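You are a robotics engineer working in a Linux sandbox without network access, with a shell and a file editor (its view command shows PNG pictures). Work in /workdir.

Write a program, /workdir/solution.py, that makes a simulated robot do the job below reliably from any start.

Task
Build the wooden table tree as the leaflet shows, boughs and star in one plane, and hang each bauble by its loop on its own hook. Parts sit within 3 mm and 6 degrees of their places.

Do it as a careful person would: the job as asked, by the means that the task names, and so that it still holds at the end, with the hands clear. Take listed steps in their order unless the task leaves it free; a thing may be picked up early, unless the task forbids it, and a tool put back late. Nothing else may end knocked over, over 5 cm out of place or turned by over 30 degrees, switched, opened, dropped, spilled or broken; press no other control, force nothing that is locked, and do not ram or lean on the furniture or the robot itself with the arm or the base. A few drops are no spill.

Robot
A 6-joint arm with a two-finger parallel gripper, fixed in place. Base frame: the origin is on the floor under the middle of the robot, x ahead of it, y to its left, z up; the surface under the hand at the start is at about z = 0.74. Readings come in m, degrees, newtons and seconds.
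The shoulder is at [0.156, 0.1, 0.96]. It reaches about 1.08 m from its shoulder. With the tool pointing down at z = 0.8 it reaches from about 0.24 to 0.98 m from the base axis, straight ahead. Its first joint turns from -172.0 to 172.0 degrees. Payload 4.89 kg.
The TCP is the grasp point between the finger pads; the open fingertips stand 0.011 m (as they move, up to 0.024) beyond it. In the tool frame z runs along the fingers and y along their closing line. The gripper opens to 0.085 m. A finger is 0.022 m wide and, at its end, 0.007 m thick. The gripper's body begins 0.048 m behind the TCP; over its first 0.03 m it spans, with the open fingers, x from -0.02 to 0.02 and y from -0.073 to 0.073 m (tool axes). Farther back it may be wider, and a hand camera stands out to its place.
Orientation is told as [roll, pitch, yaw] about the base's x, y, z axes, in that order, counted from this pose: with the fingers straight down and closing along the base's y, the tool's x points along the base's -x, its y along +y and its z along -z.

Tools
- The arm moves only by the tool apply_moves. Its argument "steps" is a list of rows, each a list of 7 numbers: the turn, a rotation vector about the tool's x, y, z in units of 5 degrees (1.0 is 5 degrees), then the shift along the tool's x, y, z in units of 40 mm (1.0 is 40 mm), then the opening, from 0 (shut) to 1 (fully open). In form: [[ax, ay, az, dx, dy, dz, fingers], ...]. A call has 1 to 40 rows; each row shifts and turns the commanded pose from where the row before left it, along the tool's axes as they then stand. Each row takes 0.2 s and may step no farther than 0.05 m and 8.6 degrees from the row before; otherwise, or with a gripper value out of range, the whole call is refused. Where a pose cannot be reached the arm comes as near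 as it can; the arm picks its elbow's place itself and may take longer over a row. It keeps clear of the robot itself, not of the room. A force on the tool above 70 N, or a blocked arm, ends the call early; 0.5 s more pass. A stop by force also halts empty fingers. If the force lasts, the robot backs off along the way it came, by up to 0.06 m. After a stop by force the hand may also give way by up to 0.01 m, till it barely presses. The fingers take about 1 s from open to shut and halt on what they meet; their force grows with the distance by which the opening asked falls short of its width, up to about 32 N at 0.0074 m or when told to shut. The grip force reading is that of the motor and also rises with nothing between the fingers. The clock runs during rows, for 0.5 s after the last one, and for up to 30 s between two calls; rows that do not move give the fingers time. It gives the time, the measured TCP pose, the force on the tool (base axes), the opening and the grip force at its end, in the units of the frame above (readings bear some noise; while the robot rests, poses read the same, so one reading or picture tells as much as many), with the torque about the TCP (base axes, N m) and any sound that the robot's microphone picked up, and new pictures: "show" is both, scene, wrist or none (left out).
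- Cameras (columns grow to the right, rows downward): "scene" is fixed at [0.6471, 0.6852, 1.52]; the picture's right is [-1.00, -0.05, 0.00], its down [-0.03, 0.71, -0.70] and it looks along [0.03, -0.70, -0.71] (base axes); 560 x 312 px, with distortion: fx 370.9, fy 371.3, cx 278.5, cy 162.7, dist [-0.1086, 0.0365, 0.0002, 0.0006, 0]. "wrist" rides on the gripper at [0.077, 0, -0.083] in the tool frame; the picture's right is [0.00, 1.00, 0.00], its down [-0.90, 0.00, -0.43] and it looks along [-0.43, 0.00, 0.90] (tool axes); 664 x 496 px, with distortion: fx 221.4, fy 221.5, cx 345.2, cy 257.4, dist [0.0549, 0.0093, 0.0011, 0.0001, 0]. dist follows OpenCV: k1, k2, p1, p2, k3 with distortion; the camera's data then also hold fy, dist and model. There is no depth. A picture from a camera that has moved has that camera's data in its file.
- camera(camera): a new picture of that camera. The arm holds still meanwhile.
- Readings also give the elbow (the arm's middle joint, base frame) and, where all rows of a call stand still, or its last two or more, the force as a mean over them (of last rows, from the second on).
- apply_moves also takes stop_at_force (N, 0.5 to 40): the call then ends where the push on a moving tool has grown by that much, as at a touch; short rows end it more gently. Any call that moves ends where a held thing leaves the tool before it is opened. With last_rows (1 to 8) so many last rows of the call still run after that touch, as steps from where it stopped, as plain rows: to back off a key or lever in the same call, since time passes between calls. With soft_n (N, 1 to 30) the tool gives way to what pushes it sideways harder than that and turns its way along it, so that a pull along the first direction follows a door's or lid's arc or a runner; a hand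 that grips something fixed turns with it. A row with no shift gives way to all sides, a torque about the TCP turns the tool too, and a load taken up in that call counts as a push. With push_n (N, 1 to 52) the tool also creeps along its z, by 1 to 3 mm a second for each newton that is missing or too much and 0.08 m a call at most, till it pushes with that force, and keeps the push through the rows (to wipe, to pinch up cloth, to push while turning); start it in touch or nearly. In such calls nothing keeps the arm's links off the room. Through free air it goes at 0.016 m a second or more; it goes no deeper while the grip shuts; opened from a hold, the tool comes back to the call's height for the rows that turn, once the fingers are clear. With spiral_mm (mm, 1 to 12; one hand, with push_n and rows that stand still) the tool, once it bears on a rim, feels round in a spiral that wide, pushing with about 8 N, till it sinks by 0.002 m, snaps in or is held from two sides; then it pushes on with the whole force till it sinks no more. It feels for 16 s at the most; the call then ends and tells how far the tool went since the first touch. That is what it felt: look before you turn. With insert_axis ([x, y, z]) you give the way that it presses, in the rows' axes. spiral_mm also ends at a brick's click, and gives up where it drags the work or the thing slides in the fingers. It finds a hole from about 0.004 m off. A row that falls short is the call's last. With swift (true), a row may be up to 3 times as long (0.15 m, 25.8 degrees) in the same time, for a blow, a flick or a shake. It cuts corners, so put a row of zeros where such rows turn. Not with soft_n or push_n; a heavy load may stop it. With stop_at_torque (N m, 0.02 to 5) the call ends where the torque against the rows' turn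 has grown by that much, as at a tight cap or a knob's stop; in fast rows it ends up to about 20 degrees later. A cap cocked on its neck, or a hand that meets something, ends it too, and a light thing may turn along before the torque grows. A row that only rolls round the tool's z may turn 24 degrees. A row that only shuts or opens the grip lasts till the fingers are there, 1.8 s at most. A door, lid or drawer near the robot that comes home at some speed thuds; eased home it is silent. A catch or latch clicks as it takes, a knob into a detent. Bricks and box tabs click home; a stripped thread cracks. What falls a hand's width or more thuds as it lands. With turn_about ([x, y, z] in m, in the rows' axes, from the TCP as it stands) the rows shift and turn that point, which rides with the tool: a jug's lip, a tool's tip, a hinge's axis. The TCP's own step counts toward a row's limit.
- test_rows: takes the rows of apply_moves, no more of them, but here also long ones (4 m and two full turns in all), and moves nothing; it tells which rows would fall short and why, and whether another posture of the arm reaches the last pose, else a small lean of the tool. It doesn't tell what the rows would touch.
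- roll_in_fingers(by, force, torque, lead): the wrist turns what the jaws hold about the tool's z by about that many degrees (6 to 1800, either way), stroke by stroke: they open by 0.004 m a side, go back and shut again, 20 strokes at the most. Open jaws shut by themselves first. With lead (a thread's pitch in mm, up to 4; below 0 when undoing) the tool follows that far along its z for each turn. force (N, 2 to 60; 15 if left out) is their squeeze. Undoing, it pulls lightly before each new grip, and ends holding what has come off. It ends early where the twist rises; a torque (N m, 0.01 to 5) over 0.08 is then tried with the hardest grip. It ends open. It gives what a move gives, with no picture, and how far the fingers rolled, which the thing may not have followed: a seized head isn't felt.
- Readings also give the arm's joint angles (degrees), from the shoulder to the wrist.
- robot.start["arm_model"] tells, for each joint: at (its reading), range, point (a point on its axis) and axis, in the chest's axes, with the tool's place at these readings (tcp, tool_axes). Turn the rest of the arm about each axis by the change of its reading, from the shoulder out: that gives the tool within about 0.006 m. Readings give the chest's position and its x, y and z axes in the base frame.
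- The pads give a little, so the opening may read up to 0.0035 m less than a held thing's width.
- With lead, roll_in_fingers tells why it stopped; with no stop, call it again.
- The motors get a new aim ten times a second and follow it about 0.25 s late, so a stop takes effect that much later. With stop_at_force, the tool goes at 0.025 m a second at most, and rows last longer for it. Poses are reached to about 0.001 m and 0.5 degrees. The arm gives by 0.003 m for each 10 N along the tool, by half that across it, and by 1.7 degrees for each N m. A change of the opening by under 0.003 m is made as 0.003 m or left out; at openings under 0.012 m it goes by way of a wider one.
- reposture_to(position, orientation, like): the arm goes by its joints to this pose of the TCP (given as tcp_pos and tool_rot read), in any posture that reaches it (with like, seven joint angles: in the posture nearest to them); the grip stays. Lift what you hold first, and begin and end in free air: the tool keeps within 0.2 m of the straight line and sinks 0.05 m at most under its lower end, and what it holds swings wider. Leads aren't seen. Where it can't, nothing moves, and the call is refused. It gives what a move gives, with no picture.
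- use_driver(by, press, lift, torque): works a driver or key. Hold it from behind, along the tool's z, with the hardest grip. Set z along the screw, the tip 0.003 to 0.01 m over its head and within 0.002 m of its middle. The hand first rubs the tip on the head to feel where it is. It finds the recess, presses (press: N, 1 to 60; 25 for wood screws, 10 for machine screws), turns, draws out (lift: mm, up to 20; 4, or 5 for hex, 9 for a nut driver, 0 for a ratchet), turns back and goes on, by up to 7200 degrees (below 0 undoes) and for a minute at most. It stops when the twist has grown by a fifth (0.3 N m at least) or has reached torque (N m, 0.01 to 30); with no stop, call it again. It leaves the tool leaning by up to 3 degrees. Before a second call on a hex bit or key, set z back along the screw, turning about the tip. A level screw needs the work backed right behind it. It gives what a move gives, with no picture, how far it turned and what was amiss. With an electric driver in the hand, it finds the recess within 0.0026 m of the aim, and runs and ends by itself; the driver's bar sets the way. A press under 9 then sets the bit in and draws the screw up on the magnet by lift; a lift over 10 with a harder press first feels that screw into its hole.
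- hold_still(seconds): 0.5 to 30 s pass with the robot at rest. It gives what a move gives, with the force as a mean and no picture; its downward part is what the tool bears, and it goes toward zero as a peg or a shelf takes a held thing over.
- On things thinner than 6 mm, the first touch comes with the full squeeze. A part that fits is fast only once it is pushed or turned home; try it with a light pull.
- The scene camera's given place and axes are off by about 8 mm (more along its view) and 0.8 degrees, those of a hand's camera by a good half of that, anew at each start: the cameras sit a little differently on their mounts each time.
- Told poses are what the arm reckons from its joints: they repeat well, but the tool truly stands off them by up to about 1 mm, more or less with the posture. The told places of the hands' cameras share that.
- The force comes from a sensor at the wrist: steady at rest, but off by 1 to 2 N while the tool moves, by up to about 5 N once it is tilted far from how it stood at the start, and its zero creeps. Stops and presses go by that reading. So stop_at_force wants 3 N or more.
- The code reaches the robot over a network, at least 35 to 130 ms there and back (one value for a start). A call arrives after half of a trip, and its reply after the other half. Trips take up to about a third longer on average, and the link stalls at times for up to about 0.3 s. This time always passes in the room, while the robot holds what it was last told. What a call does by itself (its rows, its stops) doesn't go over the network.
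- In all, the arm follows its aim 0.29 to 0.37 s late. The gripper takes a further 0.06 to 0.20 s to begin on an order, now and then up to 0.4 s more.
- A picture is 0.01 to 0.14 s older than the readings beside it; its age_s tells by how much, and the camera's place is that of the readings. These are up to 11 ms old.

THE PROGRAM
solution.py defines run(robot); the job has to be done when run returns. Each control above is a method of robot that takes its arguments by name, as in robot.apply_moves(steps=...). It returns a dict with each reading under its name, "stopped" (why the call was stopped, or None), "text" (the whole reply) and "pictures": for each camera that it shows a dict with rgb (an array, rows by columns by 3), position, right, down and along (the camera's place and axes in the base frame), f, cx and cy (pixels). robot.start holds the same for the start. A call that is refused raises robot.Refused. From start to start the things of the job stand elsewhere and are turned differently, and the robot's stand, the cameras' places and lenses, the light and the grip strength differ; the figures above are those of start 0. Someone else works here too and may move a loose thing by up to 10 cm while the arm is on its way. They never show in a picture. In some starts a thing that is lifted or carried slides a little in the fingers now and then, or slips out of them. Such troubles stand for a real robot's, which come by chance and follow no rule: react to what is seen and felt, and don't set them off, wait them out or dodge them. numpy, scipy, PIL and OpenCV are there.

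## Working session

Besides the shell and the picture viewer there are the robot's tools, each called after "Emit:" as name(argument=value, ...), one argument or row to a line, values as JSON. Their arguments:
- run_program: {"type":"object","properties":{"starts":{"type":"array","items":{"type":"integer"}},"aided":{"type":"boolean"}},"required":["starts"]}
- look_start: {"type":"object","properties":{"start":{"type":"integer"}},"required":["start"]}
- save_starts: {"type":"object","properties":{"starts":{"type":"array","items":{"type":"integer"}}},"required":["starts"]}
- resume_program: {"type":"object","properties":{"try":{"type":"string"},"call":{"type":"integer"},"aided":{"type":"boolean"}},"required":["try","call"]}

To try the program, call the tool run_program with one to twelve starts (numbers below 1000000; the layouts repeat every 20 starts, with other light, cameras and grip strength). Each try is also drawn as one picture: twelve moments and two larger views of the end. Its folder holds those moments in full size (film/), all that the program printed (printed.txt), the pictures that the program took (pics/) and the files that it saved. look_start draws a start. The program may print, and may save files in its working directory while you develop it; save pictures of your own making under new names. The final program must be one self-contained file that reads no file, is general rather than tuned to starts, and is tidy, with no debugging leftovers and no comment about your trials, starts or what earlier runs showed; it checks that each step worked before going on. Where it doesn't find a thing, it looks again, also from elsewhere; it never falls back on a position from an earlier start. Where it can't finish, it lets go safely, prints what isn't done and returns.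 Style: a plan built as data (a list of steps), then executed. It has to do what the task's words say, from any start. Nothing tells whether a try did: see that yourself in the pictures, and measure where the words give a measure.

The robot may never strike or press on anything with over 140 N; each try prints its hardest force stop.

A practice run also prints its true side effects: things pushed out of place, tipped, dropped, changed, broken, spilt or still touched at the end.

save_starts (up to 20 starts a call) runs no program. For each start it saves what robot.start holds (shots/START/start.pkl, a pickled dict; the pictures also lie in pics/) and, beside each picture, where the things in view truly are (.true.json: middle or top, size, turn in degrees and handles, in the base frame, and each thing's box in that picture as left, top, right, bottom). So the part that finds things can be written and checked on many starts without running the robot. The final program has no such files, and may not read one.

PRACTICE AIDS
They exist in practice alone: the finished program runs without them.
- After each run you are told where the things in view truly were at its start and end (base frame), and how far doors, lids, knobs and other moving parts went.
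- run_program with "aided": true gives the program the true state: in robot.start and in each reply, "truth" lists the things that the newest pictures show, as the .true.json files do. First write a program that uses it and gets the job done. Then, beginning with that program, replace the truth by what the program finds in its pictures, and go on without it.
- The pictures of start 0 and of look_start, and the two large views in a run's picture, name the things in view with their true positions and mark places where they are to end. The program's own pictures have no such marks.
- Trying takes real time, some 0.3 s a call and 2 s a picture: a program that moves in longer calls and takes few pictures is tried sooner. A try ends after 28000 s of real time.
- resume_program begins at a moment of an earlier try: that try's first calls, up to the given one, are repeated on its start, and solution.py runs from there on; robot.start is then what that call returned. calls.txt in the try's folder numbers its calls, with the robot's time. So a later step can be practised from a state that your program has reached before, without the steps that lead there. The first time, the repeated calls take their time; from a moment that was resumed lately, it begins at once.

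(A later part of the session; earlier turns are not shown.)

```bash
cd /workdir && cat src/d_finding.py src/e_room.py
```

```text
# ---------------------------------------------------------------- finding things on the table

CELL = 3 * MM


def background(values, most):
    """What is usual round each pixel, for values from 0 to the most."""
    return cv2.medianBlur(np.clip(values * 255 / most, 1, 255).astype(np.uint8), 61) * (most / 255)


def likeness(view, colour):
    """How much each pixel has of a colour, from 0 to 1."""
    red, green, blue = np.moveaxis(cv2.GaussianBlur(view.image, (0, 0), 0.8), 2, 0)
    total = red + green + blue + 30
    if colour == "dark":
        measure = (0.9 - total / background(total, 1020)) / 0.4
    elif colour == "brown":
        warmth, shade = (red - green) / total, np.clip((1.1 - total / background(total, 1020)) / 0.25, 0, 1)
        measure = np.minimum((warmth - background(warmth, 0.32)) / 0.04, 1) * shade * (red < 2.2 * green)
    elif colour == "silver":
        measure = (blue / total - background(blue / total, 0.64)) / 0.05 * (blue < red + 10) * (green < red + 10)
    else:
        measure = {"green": (green - red + 0.02 * total) / 0.08, "red": (red - 1.8 * green) / 0.15,
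                   "blue": (blue - red + 0.04 * total) / 0.12,
                   "gold": np.minimum(green - 1.8 * blue, 3 * green - 1.5 * red) / 0.1}[colour] / total
    return np.clip(measure, 0, 1).astype(np.float32)


def in_sight(view, height):
    """For each pixel, whether nothing known stands between the camera and this height."""
    pixels = np.stack(np.meshgrid(*(np.arange(2, side, 4) for side in view.size)), 2)
    clear = view.sees(view.at_height(pixels, height), border=0).reshape(pixels.shape[:2])
    return cv2.resize(cv2.erode(clear.astype(np.float32), np.ones((3, 3))), tuple(view.size))


def stencil(length, width, yaw):
    """Weighs what lies in a rectangle against what lies round it."""
    steps = np.arange(-round(length / 2 / CELL) - 6, round(length / 2 / CELL) + 7) * CELL
    along, across = np.moveaxis(np.abs(carry(upright((0, 0, 0), -yaw), np.dstack(np.meshgrid(steps, steps, [0])))), 2, 0)[:2]
    inside = (along <= length / 2) & (across <= width / 2)
    beyond = np.maximum(along - length / 2, across - width / 2)
    around = (beyond > 4 * MM) & (beyond < 15 * MM)
    kernel = inside / inside.sum() - around / around.sum()
    if length > 3 * width:
        ends = around & (across <= width / 2)
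        kernel -= 0.5 * ends / ends.sum()
    return kernel.astype(np.float32)


def spots(views, colour, heights, length, width, around, reach):
    """Where the views agree on a patch of this colour and size at these heights: (score, x, y, yaw), best first."""
    steps = np.arange(-reach, reach, CELL)
    x, y = np.meshgrid(around[0] + steps, around[1] + steps)
    total, count = np.zeros(x.shape, np.float32), np.zeros(x.shape, np.float32)
    for view in views:
        picture = np.dstack([likeness(view, colour), in_sight(view, min(heights))])
        for height in heights:
            points = np.dstack([x, y, np.full(x.shape, height)])
            like, clear = np.moveaxis(view.colours(view.project(points), picture, cv2.INTER_LINEAR), 2, 0)
            weight = clear * view.frames(points) / len(heights)
            total += like * weight
            count += weight
    plan = total / (count + 0.2)
    yaws = np.arange(0, 180, 6) if length > 1.5 * width else [0]
    scores = np.array([cv2.filter2D(plan, -1, stencil(length, width, yaw)) for yaw in yaws])
    best = scores.max(0)
    peaks = np.argwhere((best >= cv2.dilate(best, np.ones((11, 11), np.uint8))) & (best > 0.08))
    return sorted(((best[i, j], x[i, j], y[i, j], yaws[scores[:, i, j].argmax()]) for i, j in peaks), reverse=True)


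@dataclasses.dataclass(frozen=True)
class Kind:
    """A sort of part. It shows its colour at some heights over its origin, in a patch of some length and width."""
    shape: Shape
    colour: str
    heights: tuple
    patch: tuple
    turns: tuple = (0,)  # the yaws to try beside the patch's own
    period: int = 180  # the turn after which it looks the same
    width: float = 0.0  # between the fingers
    merit: float = 1.35  # what colour and edges must add up to
    slack: tuple = (5, 5, 0.3, 0, 0, 5)  # how far off it may stand once it has been found
    middle: float = 0.0  # the height of its middle over its origin
    fallen_patch: tuple = ()
    rests: tuple = ()  # how it may lie after a fall, a long patch along x: a tilt, and a spin about its own z


def find(kind, views, around, reach, level, tries=5, sure=True):
    """The likeliest thing of a kind that stands at this level near a place, or None; sure tells if the camera is checked."""
    best, best_merit = None, kind.merit
    patches = spots(views, kind.colour, level + np.array(kind.heights), *kind.patch, around, reach)
    for score, x, y, yaw in patches[:tries]:
        for turn in kind.turns:
            found = fit(kind.shape, upright((x, y, level), yaw + turn), views, (8, 8, 0 if sure else 6, 0, 0, 15))
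            if found.support + score > best_merit:
                best, best_merit = found.pose, found.support + score
    return best


def sightings(kind, views, levels, around, reach):
    """Where a fallen thing of a kind may lie, best first: poses on the surface under it, with x along its patch."""
    found = [(score, upright((x, y, level), yaw)) for level in levels
             for score, x, y, yaw in spots(views, kind.colour, [level + 0.015], *kind.fallen_patch, around, reach)]
    distinct = []
    for score, T in sorted(found, key=lambda sighting: -sighting[0]):
        if score > 0.2 and all(apart(T, other)[0] > 0.05 for other in distinct):
            distinct.append(T)
    return distinct


def fit_fallen(kind, views, spot):
    """How a thing of a kind lies at a spot where it has been sighted."""
    shape, middle = kind.shape, shifted(spot, 0.015 * Z)
    yaws = (0, 180) if kind.fallen_patch[0] > 1.5 * kind.fallen_patch[1] else range(0, 360, 12)
    starts = [resting(shape, middle @ pose(turn=yaw * Z) @ pose(turn=tilt) @ pose(-kind.middle * Z, spin * Z), spot[2, 3])
              for yaw in yaws for tilt, spin in kind.rests]
    along = 12 + 0.2 * kind.fallen_patch[0] / MM
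    spans = (np.arange(-along, along, 4), np.arange(-6, 7, 2), np.arange(-3, 16, 3), 0, np.arange(-10, 11, 5), (-4, 0, 4))
    if shape.ball:
        ball = best_fit(BALL, scan(BALL, [middle], views, (*[np.arange(-12, 13, 2)] * 3, 0, 0, 0)), views, (3, 3, 3, 0, 0, 0)).pose
        starts, spans, middle = [shifted(T, (ball - T)[:3, 3]) for T in starts], np.zeros(6), ball
    return best_fit(shape, scan(shape, starts, views, spans, middle, 24), views, (2, 2, 2, 10, 10, 10), (4, 3, 2, 2), middle)


def find_leaflet(points, foot):
    """The middle of the leaflet's front edge, from spots in space of which most are print on it."""
    points = points[(np.abs(points[:, 2] - TABLE - 0.14) < 0.13) & (norm(points[:, :2] - foot[:2]) < 0.6)]
    setback = (points[:, 2] - TABLE) * math.tan(math.radians(LEAFLET_LEAN))
    most, best = 30, None
    for yaw in range(360):
        ahead = points @ heading(yaw + 90) - setback
        near = np.abs(ahead[:, None] - ahead[::max(1, len(ahead) // 40)]) < 0.004
        if near.size and near.sum(0).max() > most:
            on = near[:, near.sum(0).argmax()]
            ends = np.percentile(points[on] @ heading(yaw), (1, 99))
            most, best = on.sum(), upright(ends.mean() * heading(yaw) + ahead[on].mean() * heading(yaw + 90) + TABLE * Z, yaw)
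    return best


def find_board(views, around, reach):
    """The board under which the coloured things stand as they are packed; the star is at its +y end."""
    seen = {colour: np.array(spots(views, colour, [TABLE + height], size, size, around, reach)[:10]).reshape(-1, 4)
            for colour, height, size in (("red", 0.036, 0.022), ("blue", 0.036, 0.022), ("gold", 0.07, 0.02))}
    slots = [(seen[colour], np.array([x, y, 0.0])) for colour, x, y in PACKING if colour in seen and len(seen[colour])]
    best, best_merit = None, 1.5
    for (seen_a, a), (seen_b, b) in itertools.combinations(slots, 2):
        for p, q in itertools.product(seen_a[:, 1:3], seen_b[:, 1:3]):
            if abs(norm(q - p) - norm(b - a)) < 0.008:
                board = upright((*p, TABLE), azimuth(q - p) - azimuth(b - a)) @ pose(-a)
                merit = sum(np.max(them[:, 0] * np.exp(-(norm(them[:, 1:3] - carry(board, slot)[:2]) / 0.01) ** 2))
                            for them, slot in slots)
                if merit > best_merit:
                    best, best_merit = board, merit
    return None if best is None else fit(BOARD, best, views, (4, 4, 0, 0, 0, 3)).pose


# ---------------------------------------------------------------- where the arm can go

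SHOULDER = np.array([0.06, 0.0, 0.96])  # on the first joint's axis
UPPER_ARM, FOREARM, SIDE_STEP, WRIST_LINK, HAND_LENGTH = 0.425, 0.392, 0.134, 0.1, 0.242
JOINT_LOW = np.array([-106.5, -90, 11, -63, 22, -171])  # the first keeps the forearm off the stand's mast
JOINT_HIGH = np.array([168, 110, 155, 245, 145, 171])
JOINT_SPARE = np.array([0.5, 2, 3, 3, 3, 8])  # what a plan leaves for corrections
MAST = (20, -13)  # with the first joint above and the second below these, the elbow meets the mast
WRIST_NEAREST = 0.26  # to the first joint's axis
LINK_SIZES = np.array([(62, 62, 260), (52, 60, 52), (52, 52, 70)]) * MM
CLUTTER = 0.11  # how high the things stand that the job has no use for
ROOMY = 0.03  # gaps wider than this are not worked out


def bearing(place):
    return azimuth(place - SHOULDER)


def posture(poses):
    """For each tool pose: the joint angles, and the poses of the forearm and the two wrist housings."""
    x, y, z, place = np.moveaxis(poses[:, :3], 2, 0)
    wrist = place - HAND_LENGTH * z - SHOULDER
    swing = np.arctan2(wrist[:, 1], wrist[:, 0]) - np.arcsin(np.minimum(SIDE_STEP / norm(wrist[:, :2]), 1))
    out = np.c_[np.cos(swing), np.sin(swing), 0 * swing]
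    side = np.cross(Z, out)
    link = unit(np.cross(z, side))
    end = wrist - WRIST_LINK * link - SIDE_STEP * side
    bend = np.arccos(np.clip((norm(end) ** 2 - UPPER_ARM ** 2 - FOREARM ** 2) / (2 * UPPER_ARM * FOREARM), -1, 1))
    lift = (np.arctan2(np.sum(end * out, 1), end[:, 2])
            - np.arctan2(FOREARM * np.sin(bend), UPPER_ARM + FOREARM * np.cos(bend)))
    elbow = UPPER_ARM * (np.sin(lift)[:, None] * out + np.cos(lift)[:, None] * Z)
    joints = np.c_[swing, lift, bend, lift + bend - np.arctan2(-link[:, 2], np.sum(link * out, 1)),
                   np.arccos(np.sum(z * side, 1)), np.arctan2(np.sum(y * link, 1), -np.sum(x * link, 1))]
    links = np.tile(np.eye(4), (len(poses), 3, 1, 1))
    for i, (middle, along) in enumerate((((elbow + end) / 2, unit(end - elbow)),
                                         (end + 0.09 * side, link), (end + SIDE_STEP * side, link))):
        links[:, i, :3] = np.stack([np.cross(side, along), side, along, SHOULDER + middle], 2)
    return np.degrees(joints), links


def separation(A, a, B, b):
    """A lower bound for the gaps between pairs of boxes with these poses and half sizes."""
    u, v = A[:, :3, :3], B[:, :3, :3]
    rows_u, rows_v = u.swapaxes(1, 2), v.swapaxes(1, 2)
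    crossed = np.cross(rows_u[:, :, None], rows_v[:, None]).reshape(-1, 9, 3)
    axes = np.concatenate([rows_u, rows_v, unit(crossed)], 1)
    between_middles = np.abs(axes @ (A - B)[:, :3, 3:])
    return (between_middles - np.abs(axes @ u) @ a[..., None] - np.abs(axes @ v) @ b[..., None]).max((1, 2))


class Room:
    """Tells how near the arm, the hand and its load come to a list of (shape, pose) pairs."""

    def __init__(self, things, spare=0.0):
        self.low, self.high = JOINT_LOW + spare * JOINT_SPARE, JOINT_HIGH - spare * JOINT_SPARE
        self.boxes = np.array([T @ box for shape, T in things for box, _ in shape.bulk])
        self.sizes = np.array([size for shape, _ in things for _, size in shape.bulk])

    def gaps(self, poses, gap, load=None):
        """The narrowest gap at each tool pose; below zero where the arm cannot take it."""
        poses = np.array(poses)
        joints, links = posture(poses)
        bulk = hand_shape(round(gap, 3)).bulk + ([(load[1] @ box, size) for box, size in load[0].bulk] if load else [])
        boxes = np.concatenate([links, poses[:, None] @ np.array([box for box, _ in bulk])], 1)
        sizes = np.r_[LINK_SIZES, [size for _, size in bulk]]
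        offsets = np.einsum("pmoi,oij->pmoj", boxes[:, :, None, :3, 3] - self.boxes[:, :3, 3], self.boxes[:, :3, :3])
        rough = norm(np.maximum(np.abs(offsets) - self.sizes, 0)) - norm(sizes)[:, None]
        p, m, o = np.nonzero(rough < ROOMY)
        leeway = np.c_[joints - self.low, self.high - joints, np.maximum(MAST[0] - joints[:, 0], joints[:, 1] - MAST[1])]
        wrists = norm((poses[:, :3, 3] - HAND_LENGTH * poses[:, :3, 2] - SHOULDER)[:, :2])
        gaps = np.minimum(np.minimum(leeway.min(1) * 0.01, wrists - WRIST_NEAREST), ROOMY)
        np.minimum.at(gaps, p, separation(boxes[p, m], sizes[m], self.boxes[o], self.sizes[o]))
        return gaps


def line(A, B, stride=0.02, turn=6.0):
    """Poses from A straight to B, turning the way round that the wrist allows."""
    joints, _ = posture(np.array([A, B]))
    swivel = np.diff(joints[:, 0] - joints[:, 5])[0]
    distance, angle = apart(A, B)
    swivel *= angle > 45 or abs(swivel) > 180
    rest = turn_of(upright((0, 0, 0), -swivel) @ B @ inverse(A))
    count = max(1, math.ceil(max(distance / stride, (abs(swivel) + norm(rest)) / turn)))
    shares = np.arange(1, count + 1)[:, None] / count
    poses = np.tile(A, (count, 1, 1))
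    turns = Rotation.from_rotvec(shares * swivel * Z, degrees=True) * Rotation.from_rotvec(shares * rest, degrees=True)
    poses[:, :3, :3] = turns.as_matrix() @ A[:3, :3]
    poses[:, :3, 3] += shares * (B - A)[:3, 3]
    return poses


def path(*stops, stride=0.02):
    return np.concatenate([stops[:1]] + [line(A, B, stride) for A, B in zip(stops, stops[1:])])


def waypoints(end):
    """Poses by way of which to get to or from a pose, each with whether it is close to being straight above it."""
    outward = (end[:3, 3] - SHOULDER) * (1, 1, 0)
    bases = [end, end @ pose((0, 0, -0.06))] + [shifted(end, 0.05 * heading(yaw_of(end) + turn)) for turn in (0, 90, 180, 270)]
    bases += [shifted(end, -0.5 * max(norm(outward) - 0.5, 0.1) * unit(outward))]
    bases += [upright(SHOULDER, turn) @ pose(-SHOULDER) @ shifted(end, 0.55 * unit(outward) - outward) for turn in (0, -25, 25)]
    return [(shifted(base, (z - base[2, 3]) * Z), norm((base - end)[:2, 3]) < 0.07) for base in bases
            for z in [base[2, 3]] + [z for z in (0.91, 0.96, 1.03, 1.1, 1.17) if z > base[2, 3] + 0.02]]


def route(things, start, goal, gap, load):
    """The stops of a short and roomy way between two tool poses, or None.

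    Low down it only rises from the start and sinks to the goal, since not all on the table is known.
    """
    room, lofty = Room(things), Room(things + [(TABLETOP, pose((0, 0, TABLE + CLUTTER)))])
    nodes, columns = [start, goal], [0, 1]
    for column, end in enumerate((start, goal)):
        for node, above in waypoints(end)[1:]:
            nodes.append(node)
            columns.append(column if above else None)
    gaps, places = room.gaps(nodes, gap, load), np.array(nodes)[:, :3, 3]
    usable = np.flatnonzero(np.where(np.equal(columns, None), lofty.gaps(nodes, gap, load), gaps) > min(*gaps[:2], 4 * MM) - MM)

    def tightness(i, j):
        """The detour that it is worth to avoid this leg."""
        poses = line(nodes[i], nodes[j])
        wanted = np.min([gaps[k] - MM + 0.1 * np.maximum(norm(poses[:, :3, 3] - places[k]) - 0.06, 0) for k in (0, 1)], 0)
        distance, angle = apart(nodes[i], nodes[j])
        low = columns[i] == columns[j] is not None or (distance < 0.12 and angle < 20 and j == 1)
        found = (room if low else lofty).gaps(poses, gap, load)
        if np.any(found < np.minimum(wanted, 4 * MM)):
            return math.inf
        return 30 * max(np.max(np.minimum(wanted, 0.025) - found), 0)

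    queue, reached = [(0.0, 0.0, True, [0])], set()
    while queue and gaps[1] > 0:
        estimate, length, checked, way = heapq.heappop(queue)
        if way[-1] in reached:
            continue
        if not checked:
            extra = tightness(*way[-2:])
            if extra < math.inf:
                heapq.heappush(queue, (estimate + extra, length + extra, True, way))
        elif way[-1] == 1:
            return [nodes[i] for i in way[1:]]
        else:
            reached.add(way[-1])
            for i in usable:
                further = length + 0.03 + norm(places[i] - places[way[-1]])
                heapq.heappush(queue, (further + 1.3 * norm(places[i] - places[1]), further, False, way + [i]))
    return None
```

```bash
cd /workdir && cat src/f_arm.py src/g_plan.py
```

```text
# ---------------------------------------------------------------- moving

FULLY_OPEN = 0.085
TOUCH = 3.5  # newtons


class Arm:
    """The robot's calls, in terms of poses; view is the hand camera's latest picture."""

    def __init__(self, robot):
        self.robot, self.mount, self.opening = robot, np.eye(4), FULLY_OPEN
        self.read(robot.start)

    def read(self, reply):
        self.reply, self.gap = reply, reply["finger_gap"]
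        self.stopped = reply["stopped"] or next((key for key in reply if key.startswith("out of reach")), None)
        self.pose = pose(reply["tcp_pos"])
        turn = Rotation.from_euler("xyz", reply["tool_rot"], degrees=True)
        self.pose[:3, :3] = turn.as_matrix() @ np.diag([-1.0, 1.0, -1.0])
        if "wrist" in reply.get("pictures", {}):
            self.view = View(reply["pictures"]["wrist"], self.mount, self.pose, self.gap)

    @property
    def opening_now(self):
        """The gap that the fingers have or are about to have."""
        return self.opening or self.gap

    def move(self, *stops, stride=0.04, rest=0, show=None, **options):
        """Goes straight from stop to stop, then rests for some rows; tells whether nothing stopped it."""
        poses = [self.pose]
        for stop in stops:
            poses += [poses[-1]] * (len(poses) > 1) + list(line(poses[-1], stop, stride, turn=8.0))
        poses += [poses[-1]] * rest
        steps = [inverse(A) @ B for A, B in zip(poses, poses[1:])]
        rows = [[*(turn_of(step) / 5).tolist(), *(step[:3, 3] / 0.04).tolist(), self.opening / FULLY_OPEN]
                for step in steps]
        for first in range(0, len(rows), 40):
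            if show and first + 40 >= len(rows):
                options["show"] = show
            self.read(self.robot.apply_moves(steps=rows[first:first + 40], **options))
            if self.stopped:
                return False
        return True

    def go(self, *stops, **options):
        """A move through free air."""
        if not self.move(*stops, **options):
            raise Trouble(self.stopped)

    def feel(self, *stops, stride, force=TOUCH, **options):
        """A move that ends at a touch; tells whether it got all the way."""
        if not self.move(*stops, stride=stride, stop_at_force=force, **options) and "force" not in self.stopped:
            raise Trouble(self.stopped)
        return not self.stopped

    def look(self, *stops, stride=0.04):
        self.go(*stops, stride=stride, rest=2, show="wrist")
        return self.view

    def fingers(self, opening):
        self.opening = opening
        self.move(rest=2)


# ---------------------------------------------------------------- the plan

BOUGH_HALVES = {"long bough": 112, "medium bough": 80, "short bough": 48}
BAUBLE_BOUGHS = {"red": "long bough", "silver": "medium bough", "blue": "short bough"}
HANGING = HOOK[1][1] * MM + 1.9 * MM - LOOP_RADIUS - LOOP_HEIGHT  # a hung ball's height over its bough's underside

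KINDS = {
    "foot": Kind(FOOT, "dark", (FOOT_HEIGHT,), (0.018, 0.018), (0, 45), 90, merit=1.5),
    "trunk": Kind(TRUNK, "brown", (0.035, 0.055, 0.085, 0.115, 0.145), (0.014, 0.014), (0, 30, 60), 90, 0.016, 1.05,
                  slack=(4, 4, 0, 0.7, 0.7, 5), middle=0.13, fallen_patch=(0.26, 0.014), rests=((92 * Y, 0),)),
    "star": Kind(STAR, "gold", (0.04, 0.05), (0.04, 0.014), (0, -25, 25), 180, 0.014, 1.25,
                 slack=(5, 5, 0.4, 0.5, 0.5, 6), middle=0.04, fallen_patch=(0.034, 0.034), rests=((90 * X, 0), (0 * X, 0))),
    **{name: Kind(bough_shape(half, hole), "green", (0.017,), (2 * half * MM, BOUGH_WIDTH), width=BOUGH_WIDTH,
                  middle=0.017, fallen_patch=(2 * half * MM, BOUGH_WIDTH), rests=((0 * X, 0), (90 * X, 0), (180 * X, 0)))
       for (name, half), hole in zip(BOUGH_HALVES.items(), (16.8, 12.8, 8.8))},
    **{f"{colour} bauble {number}": Kind(BAUBLE, colour, (0.0,), (0.022, 0.022), (0, 60, 120), 180, 0.028, 1.0,
                                         slack=(4, 4, 0.7, 4, 4, 15), fallen_patch=(0.022, 0.022),
                                         rests=tuple((tilt * Y, spin) for tilt in range(12, 111, 14) for spin in (0, 45, 90, 135)))
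       for colour in BAUBLE_BOUGHS for number in (1, 2)},
}


@dataclasses.dataclass(frozen=True)
class Step:
    """Bring a part to a place in the frame of what takes it: "seat" it, "hang" it or "lay" it back."""
    action: str
    part: str
    onto: str
    place: tuple
    top: float = 0.0  # the height in that frame above which it is free
    mouth: float = 0.0  # the height from which on it is a close fit
    yaw: float = 0.0


PLAN = [
    Step("seat", "trunk", "foot", (0, 0, FOOT_FLOOR), FOOT_HEIGHT, FOOT_HEIGHT),
    Step("seat", "long bough", "trunk", (0, 0, 82 * MM), TRUNK_HEIGHT, 146 * MM),
    Step("seat", "medium bough", "trunk", (0, 0, 146 * MM), TRUNK_HEIGHT, 210 * MM),
    Step("seat", "short bough", "trunk", (0, 0, 210 * MM), TRUNK_HEIGHT, TRUNK_HEIGHT),
    Step("seat", "star", "trunk", (0, 0, 210 * MM + BOUGH_HEIGHT), TRUNK_HEIGHT, TRUNK_HEIGHT),
] + [
    Step("hang", f"{colour} bauble {number}", bough, (side * (BOUGH_HALVES[bough] + HOOK[1][0]) * MM, 0, HANGING))
    for colour, bough in BAUBLE_BOUGHS.items() for number, side in ((1, 1), (2, -1))
]


# ---------------------------------------------------------------- how to hold a part and bring it to its place

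PADS = 12 * MM * Z  # the middle of the finger pads in the tool frame
PAD_HALF = 11 * MM
CAMERA = np.array([77, 0, -83]) * MM
FALLEN = 20  # a part that tilts by more than this does not stand


@dataclasses.dataclass(frozen=True)
class Grip:
    """A way to hold a part: the tool's pose in the part's frame, and the width between the fingers."""
    cost: float
    tool: np.ndarray
    width: float


def pinching(point, yaw, lean, depth, width):
    """The tool pose that has a point well between the pads, and the fingertips no more than a depth below it."""
    inset = depth / (abs(math.sin(math.radians(lean))) + math.cos(math.radians(lean)))
    return tool_pose(point, yaw, lean) @ pose((np.sign(lean) * (inset - PAD_HALF), 0, inset - finger_reach(width)))


def standing_grips(kind):
    """(cost, tool pose in the part's frame) with the fingers closing along the part's y."""
    if kind.shape is TRUNK:
        return [((lean - 48) / 15, tool_pose((0, 0, 0.115), 0, lean)) for lean in (48, 56, 64)]
    if kind.shape is STAR:
        return [(abs(lean - 25) / 20, tool_pose((0, 0, 0.056), 0, lean)) for lean in (0, 12, 25, 37, 48)]
    ways = []
    for lean, back, roll in itertools.product(range(10, 56, 5), np.arange(0, 0.3 * kind.patch[0], 0.008), (0, -10, 10, -18, 18)):
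        tips = pose((-back, 0, (2.5 + 0.5 * abs(roll)) * MM + PAD_HALF * math.sin(math.radians(lean))), roll * X)
        tool = tips @ tool_pose((0, 0, 0), 0, lean) @ pose(-finger_reach(kind.width) * Z)
        crowding = max(0.05 - norm(kind.shape.points - carry(tool, CAMERA)).min(), 0) / 0.02
        ways.append((abs(lean - 28) / 25 + (back / 0.04) ** 2 + abs(roll) / 5 + crowding, tool))
    return ways


def fallen_grips(kind, T):
    """(cost, tool pose, width) for a wooden part that has fallen over.

    Trunk and star are taken so that the hand can stand them up. A bough is taken high, to be tipped back.
    """
    if kind.shape is TRUNK or kind.shape is STAR:
        height, depth, width = (0.115, 6 * MM, kind.width) if kind.shape is TRUNK else (STAR_ARMS, 5 * MM, STAR_SPAN)
        return [(abs(lean + 38) / 15, pinching(carry(T, height * Z), azimuth(T[:3, 2]), lean, depth, width), width)
                for lean in range(-46, -13, 8)]
    width, height = (BOUGH_HEIGHT, BOUGH_WIDTH) if tilt_of(T) < 135 else (BOUGH_WIDTH, BOUGH_HEIGHT)
    top = carry(T, kind.middle * Z) + height / 2 * Z
    return [(abs(lean) / 15, pinching(top, yaw_of(T) + turn, lean, 7 * MM, width), width)
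            for turn in (0, 180) for lean in range(-45, 46, 15)]


def bauble_grips(kind, T):
    """(cost, tool pose, width); best is a hand that leans ahead under the loop, and looks through it."""
    ways, standing = [], tilt_of(T) < 60
    ideals = [T @ tool_pose((0, 0, 0), yaw, 28) for yaw in (0, 180)]
    for yaw, lean in itertools.product(range(0, 360, 10), range(10, 56, 5) if standing else range(-50, 51, 10)):
        tool = pinching(T[:3, 3], yaw_of(T) + yaw, lean, BALL_RADIUS - BALL_SUNK - 1.5 * MM, kind.width)
        askew = max(abs(T[:3, 2] @ tool[:3, 1]) - 0.45, 0)  # a finger may then brush the loop
        ways.append((min(apart(tool, ideal)[1] for ideal in ideals) / 15 + 50 * askew, tool, kind.width))
    return ways


def grips(kind, T):
    """The ways to take a part that is at a pose."""
    if kind.shape is BAUBLE:
        ways = bauble_grips(kind, T)
    elif tilt_of(T) > FALLEN:
        ways = fallen_grips(kind, T)
    else:
        ways = [(cost, T @ pose(turn=yaw * Z) @ tool, kind.width)
                for cost, tool in standing_grips(kind) for yaw in range(0, 360, kind.period)]
    return [Grip(cost + awkwardness(tool), inverse(T) @ tool, width) for cost, tool, width in ways]


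def awkwardness(tools):
    """A small cost that favours a hand which faces away from the robot."""
    return 0.05 * (1 + np.sum(unit(tools[..., :2, 0]) * unit(tools[..., :2, 3] - SHOULDER[:2]), -1))


def squared(kind, held):
    """A part's pose in the tool frame once the fingers have pressed it straight between them."""
    if kind.shape is not BAUBLE:
        across = held[:3, np.abs(held[1, :3]).argmax()]
        held = pose(PADS, np.degrees(np.cross(across, np.sign(across[1]) * Y))) @ pose(-PADS) @ held
    return shifted(held, -carry(held, kind.middle * Z)[1] * Y)


@functools.cache
def attitudes(step):
    """The ways a part may come to its place: their costs, and its poses in the frame of what takes it."""
    kind, home = KINDS[step.part], upright(step.place, step.yaw)
    if step.action == "hang":
        ways = [((yaw / 8) ** 2 + (pitch / 14) ** 2 + (roll / 18) ** 2,
                 home @ pose(LOOP_HEIGHT * Z, (side + yaw) * Z) @ pose(turn=roll * X) @ pose(turn=pitch * Y) @ pose(-LOOP_HEIGHT * Z))
                for side in (0, 180) for yaw in (0, -5, 5, -12, 12, -22, 22, -34, 34)
                for pitch in range(-20, 21, 10) for roll in range(-32, 33, 8)]
    elif step.action == "lay" and kind.shape is BAUBLE:
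        ways = [(abs(wrap(yaw, 180)) / 45 + tilt / 8 + lift / 3, home @ pose(lift * MM * Z, tilt * heading(axis)) @ pose(turn=yaw * Z))
                for yaw in range(0, 360, 15) for lift in (2, 6) for tilt in (0, 12, 24, 36, 55, 75, 100)
                for axis in range(0, 360, 45 if tilt else 360)]
    elif step.action == "lay" and step.part in BOUGH_HALVES:
        ways = [(abs(wrap(yaw, 180)) / 45 + math.hypot(x, y) / 0.05 + abs(roll) / 30 + lift / 6,
                 resting(kind.shape, home @ upright((x, y, 0), yaw) @ pose(turn=roll * X), lift * MM))
                for yaw in range(0, 360, 20) for x, y in itertools.product((-0.06, 0, 0.06), repeat=2)
                for roll in (0, -32, 32, -135, 135) for lift in (1, 6)]
    else:
        ways = [(0.0, home @ pose(turn=yaw * Z)) for yaw in range(0, 360, kind.period)]
    return tuple(np.array(column) for column in zip(*ways))


def lead_in(step, attitude):
    """The part's poses from in front of its place into it, in the frame of what takes it."""
    if step.action != "hang":
        return [shifted(attitude, (step.top + 0.03 - step.place[2]) * Z), attitude]
    out = np.sign(step.place[0]) * X
    run, rise = (np.array(HOOK[2]) - HOOK[1]) * MM
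    at_tip = shifted(attitude, run * out + (rise + LOOP_RADIUS - 1.9 * MM) * Z)
    threaded = shifted(attitude, -2 * MM * out + (LOOP_RADIUS - 1.4 * MM) * Z)
    return [shifted(at_tip, 0.02 * out + 2 * MM * Z), at_tip, threaded, shifted(attitude, -2 * MM * out + 1.5 * MM * Z)]


def backed_off(tool):
    return tool @ pose((0, 0, -0.06))


def hover(grasp, kind):
    """Where the open hand waits before it closes in on a part."""
    return backed_off(grasp) if kind.shape is TRUNK or grasp[2, 0] > 0.05 else shifted(grasp, 0.05 * Z)


def opening_for(kind, width):
    return width + (0.014 if kind.shape is BAUBLE else 0.02)


def release_for(step, width):
    return width + 0.005 if step.action == "lay" else opening_for(KINDS[step.part], width)


def best_way(step, things, holds):
    """The cheapest (cost, grip, attitude) that is clear from the pick-up to the retreat, or None.

    things maps names to (shape, pose); if the part is not among them, it is in the hand already.
    """
    kind, frame, in_hand = KINDS[step.part], things[step.onto][1], step.part not in things
    room = Room([thing for name, thing in things.items() if name != step.part], 0.4 if in_hand else 1.0)
    beside = Room([thing for name, thing in things.items() if name not in (step.part, step.onto)])
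    costs, arrivals = attitudes(step)
    tools = np.array([hold.tool if in_hand else inverse(squared(kind, inverse(hold.tool))) for hold in holds])
    ends = frame @ arrivals @ tools[:, None]

    @functools.cache
    def can_take(j):
        grasp = things[step.part][1] @ holds[j].tool
        return (room.gaps(path(hover(grasp, kind), grasp), opening_for(kind, holds[j].width)).min() > MM / 2
                and room.gaps(path(grasp, shifted(grasp, 0.05 * Z)), holds[j].width).min() > MM / 2)

    @functools.cache
    def can_end(j):
        return room.gaps(ends[j], holds[j].width) > MM

    def can_bring(j, k, pivot=0):
        tool, width = tools[j] @ pose(PADS, pivot * Y) @ pose(-PADS), holds[j].width
        way = path(*[frame @ T @ tool for T in lead_in(step, arrivals[k])])
        return (room.gaps(path(way[-1], backed_off(way[-1])), release_for(step, width)).min() > MM
                and room.gaps(way, width).min() > MM
                and beside.gaps(pose(3 * MM * Z) @ way, width, (kind.shape, inverse(tool))).min() > MM)

    totals = np.array([hold.cost for hold in holds])[:, None] + costs + awkwardness(ends)
    best = None
    for j, k in zip(*np.unravel_index(np.argsort(totals, None), totals.shape)):
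        if best and totals[j, k] > best[0]:
            break
        if (in_hand or can_take(j)) and can_end(j)[k] and can_bring(j, k):
            # it counts against a grip if it would not do after the part has swung a little in the fingers
            tight = step.action == "seat" and not in_hand and not (can_bring(j, k, -9) and can_bring(j, k, 9))
            if not best or totals[j, k] + tight < best[0]:
                best = totals[j, k] + tight, holds[j], arrivals[k]
    return best
```

```bash
cd /workdir && cat src/h_bench.py
```

```text
# ---------------------------------------------------------------- what is where

SEEN = 0.62  # the share of a thing's edges that the pictures must bear out
LOOKOUT = 1.15  # a height well above everything on the table
FOOT_VIEWS = ((-0.03, -0.14, 1.10, -50, 10), (-0.08, 0, 1.12, 25, 25), (0.03, 0.18, 1.12, -30, 15))
LEAFLET_VIEWS = ((-0.03, 0.13, 1.08, 0, 0), (-0.03, -0.13, 1.08, 0, 0), (-0.03, -0.12, 1.07, 65, 20), (-0.07, 0, 1.07, 0, 30),
                 (-0.03, 0.12, 1.07, -65, 20), (0, 0, 1.09, 100, -10), (0, 0, 1.09, -90, -10))  # ahead, left, z, yaw, lean
SIDES = (-50, 0, 50, -90, 90, 25, -25)  # from where to look at a place, in the order of choice


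def is_seen(shape, found):
    return found.support > SEEN - 0.08 * (shape is BAUBLE)


class Bench:
    """Keeps track of the things on the table and in the hand, and moves the hand among them."""

    def __init__(self, robot):
        self.arm = Arm(robot)
        self.things = {"table": (TABLETOP, pose((0, 0, TABLE)))}
        self.carriers = collections.defaultdict(lambda: "table")  # what each thing rests on
        self.load = None  # the shape in the hand, with its pose in the tool frame

    def where(self, name):
        return self.things[name][1]

    def note(self, name, T, carrier="table"):
        self.things[name], self.carriers[name] = (KINDS[name].shape, T), carrier

    def put(self, name, T):
        """Notes a new pose for a thing, and takes along what rests on it."""
        change = T @ inverse(self.where(name))
        self.things[name] = (self.things[name][0], T)
        for other in self.things:
            if self.carriers[other] == name:
                self.put(other, change @ self.where(other))

    def base_of(self, name):
        return name if self.carriers[name] == "table" else self.base_of(self.carriers[name])

    def others(self, *names):
        return [thing for name, thing in self.things.items() if name not in names]

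    def is_clear(self, *stops, margin=2 * MM):
        return Room(self.others()).gaps(path(*stops), self.arm.opening_now, self.load).min() > margin

    def way_to(self, goal, margin=0.0):
        if self.is_clear(goal, margin=margin):
            return route(self.others(), self.arm.pose, goal, self.arm.opening_now, self.load)

    def clear_way_to(self, goal):
        stops = self.way_to(goal)
        if stops is None:
            raise Trouble("there is no clear way")
        return stops

    def glances(self, middle, *asides):
        """Goes to a pose and takes pictures from beside it, as far as there is room."""
        stops, views = self.clear_way_to(middle), []
        for aside in asides:
            spots = [middle @ pose(aside * share * Y) for share in (1, 0.7, -1, 0.4)]
            views.append(self.arm.look(*stops, next((spot for spot in spots if self.is_clear(middle, spot)), middle)))
            stops = []
        return views

    def peeks(self, middle, name, point):
        """Pictures from both sides of a pose, from where most of a thing shows round a point on it."""
        shape, T = self.things[name]

        def outlook(tool):
            view, = self.screened([self.arm.view.foreseen(tool, self.arm.opening_now)], name)
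            index, _, _, weights = marks_in_sight(view, shape, T)
            return weights @ np.exp(-norm(shape.points[index] - point) / 0.04 - max(apart(middle, tool)[0], 0.045) / 0.12)

        views = []
        for side in (1, -1):
            spots = [shifted(middle @ pose((0, side * aside, -back)), up * Z)
                     for aside in (0.045, 0.02, 0.075) for back in (0, 0.03) for up in (0, 0.03, 0.06)]
            stops = next(filter(None, (self.way_to(spot, 0.006) for spot in sorted(spots, key=outlook, reverse=True))), None)
            if stops:
                views.append(self.arm.look(*stops))
        return views or self.glances(middle, 0.0)

    def views_from(self, frame, table):
        views = []
        for ahead, left, z, yaw, lean in table:
            stops = self.way_to(frame @ tool_pose((ahead, left, z - frame[2, 3]), yaw, lean), 0.015)
            if stops:
                views.append(self.arm.look(*stops))
        return views

    def views_round(self, place, distance=0.28, sides=SIDES, count=3):
        """Pictures of a place from the first of these sides that the arm can get to, looking past the load."""
        views = []
        for side in sides:
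            goals = (tool_pose(place, bearing(place) + side, lean) @ pose((-0.05, aside, -distance - extra))
                     for extra in (0, 0.06, 0.12) for lean in (25, 10, 40) for aside in ((0.12, -0.12) if self.load else (0,)))
            stops = len(views) < count and next(filter(None, (self.way_to(goal, 0.02) for goal in goals)), None)
            if stops:
                views.append(self.arm.look(*stops))
        return views

    def screened(self, views, *names):
        """The views with all but the named things in the way."""
        return [view.behind(*self.others(*names), *([(self.load[0], view.tool @ self.load[1])] if self.load else []))
                for view in views]

    def measure(self, name, views, slack, turns=(0,), height=0.0):
        """Fits a thing to the views near where it is thought to be; tells whether it is there.

        The slack is about a point at some height in the thing.
        """
        shape, T = self.things[name]
        about = upright(carry(T, height * Z), yaw_of(T))
        found = best_fit(shape, [T @ pose(turn=turn * Z) for turn in turns], self.screened(views, name), slack, about=about)
        if is_seen(shape, found):
            self.put(name, found.pose)
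        return is_seen(shape, found)

    def follow(self, name):
        """Looks for a thing that has been shifted with all it stands on; tells whether it was found."""
        base = self.base_of(name)
        T, group = self.where(base), [other for other in self.things if self.base_of(other) == base]
        whole = joined([(shape, inverse(T) @ P) for shape, P in map(self.things.get, group) if shape is not BAUBLE])
        views = self.screened(self.views_round(carry(T, whole.points[:, 2].max() / 2 * Z)), *group)
        shifts, about = np.arange(-114, 115, 3), upright(T[:3, 3], yaw_of(T))
        starts = [about @ pose(turn=turn * Z) @ inverse(about) @ T for turn in range(-20, 21, 5)]
        found = best_fit(whole, [T] + scan(whole, starts, views, (shifts, shifts, 0, 0, 0, 0), about, 16), views, (4, 4, 0.5, 0, 0, 4))
        if is_seen(whole, found) and not is_near(T, found.pose, 2 * MM, 1.5):
            self.put(base, found.pose)
        return is_seen(whole, found)

    def find_fallen(self, name, around):
        """Looks for a part that lies loose near a place, and notes it; tells whether it was found."""
        kind, levels = KINDS[name], TABLE + np.array([0, BOARD_HEIGHT, FOOT_HEIGHT])
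        length = kind.fallen_patch[0]
        for spot in sightings(kind, self.screened(self.views_round(np.r_[around[:2], TABLE])), levels, around, 0.35)[:3]:
            views = self.screened(self.views_round(spot[:3, 3], 0.08 + length / 2))
            for closer in sightings(kind, views, levels, spot[:3, 3], 0.05 + length / 2)[:1]:
                found = fit_fallen(kind, views, closer)
                if found.support > SEEN:
                    self.note(name, found.pose)
                    return True
        return False

    def survey(self):
        """Finds the foot, checks the camera's mount on the leaflet's print, and finds the other things."""
        arm = self.arm
        scene, views = View(arm.reply["pictures"]["scene"]), [arm.view]
        arm.opening = 0.05
        arm.move(shifted(arm.pose, (LOOKOUT - arm.pose[2, 3]) * Z))
        for swing in (0, 25, 50, 75, 10, -25, -50, -75):
            yaw = bearing(scene.at_height([scene.middle], TABLE)[0]) + swing
            views += self.views_from(upright(SHOULDER, yaw), [(0.47, 0, LOOKOUT, 0, 10)])
            foot = find(KINDS["foot"], views[-1:], SHOULDER + 0.55 * heading(yaw), 0.45, TABLE, sure=False)
            if foot is not None:
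                break
        else:
            raise Trouble("the foot is nowhere to be seen")
        centre = np.r_[foot[:2, 3], TABLE]
        overview = [views[-1]] + self.views_from(upright(centre, bearing(centre)), FOOT_VIEWS)
        views += overview[1:]
        for sides in ((), (-60, 0, 60), (-100, 100, 30)):
            views += self.views_round(centre, 0.36, sides)
            leaflet = find_leaflet(calibrate(views)[1], centre)
            if leaflet is not None:
                break
        else:
            raise Trouble("the leaflet is nowhere to be seen")
        self.things["leaflet"] = (LEAFLET, leaflet)
        views += self.views_from(leaflet @ pose(turn=90 * Z), LEAFLET_VIEWS)
        arm.mount, points = calibrate(views)
        for view in views:
            view.camera = view.told @ arm.mount
        if (leaflet := find_leaflet(points, centre)) is not None:
            self.things["leaflet"] = (LEAFLET, leaflet)
        for name in ("foot", "trunk", *BOUGH_HALVES, "board"):
            looks = itertools.chain([overview], (self.views_round(centre, 0.32, sides) for sides in (SIDES, SIDES[3:])))
            if not any(self.recognise(name, views, centre) for views in looks):
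                raise Trouble(f"the {name} is nowhere to be seen")

    def recognise(self, name, views, around, reach=0.55):
        """Looks through the views for a thing as it is laid out, and notes it with all that comes with it."""
        if name == "board":
            T = find_board(views, around, reach)
        else:
            T = find(KINDS[name], views, around, reach, TABLE + HOLDER_FLOOR * (name == "trunk"), 8)
        if T is None:
            return False
        if name == "board":
            self.things[name] = (BOARD, T)
            for colour, x, y in PACKING:
                part = "star" if colour == "gold" else f"{colour} bauble {1 + (x > 0)}"
                self.note(part, T @ pose((x, y, BOARD_HEIGHT + (BALL_RADIUS - BALL_SUNK) * (part != "star"))), name)
        elif name == "trunk":
            self.things["holder"] = (HOLDER, shifted(T, -HOLDER_FLOOR * Z))
            self.note(name, T, "holder")
        else:
            self.note(name, T)
        return True
```

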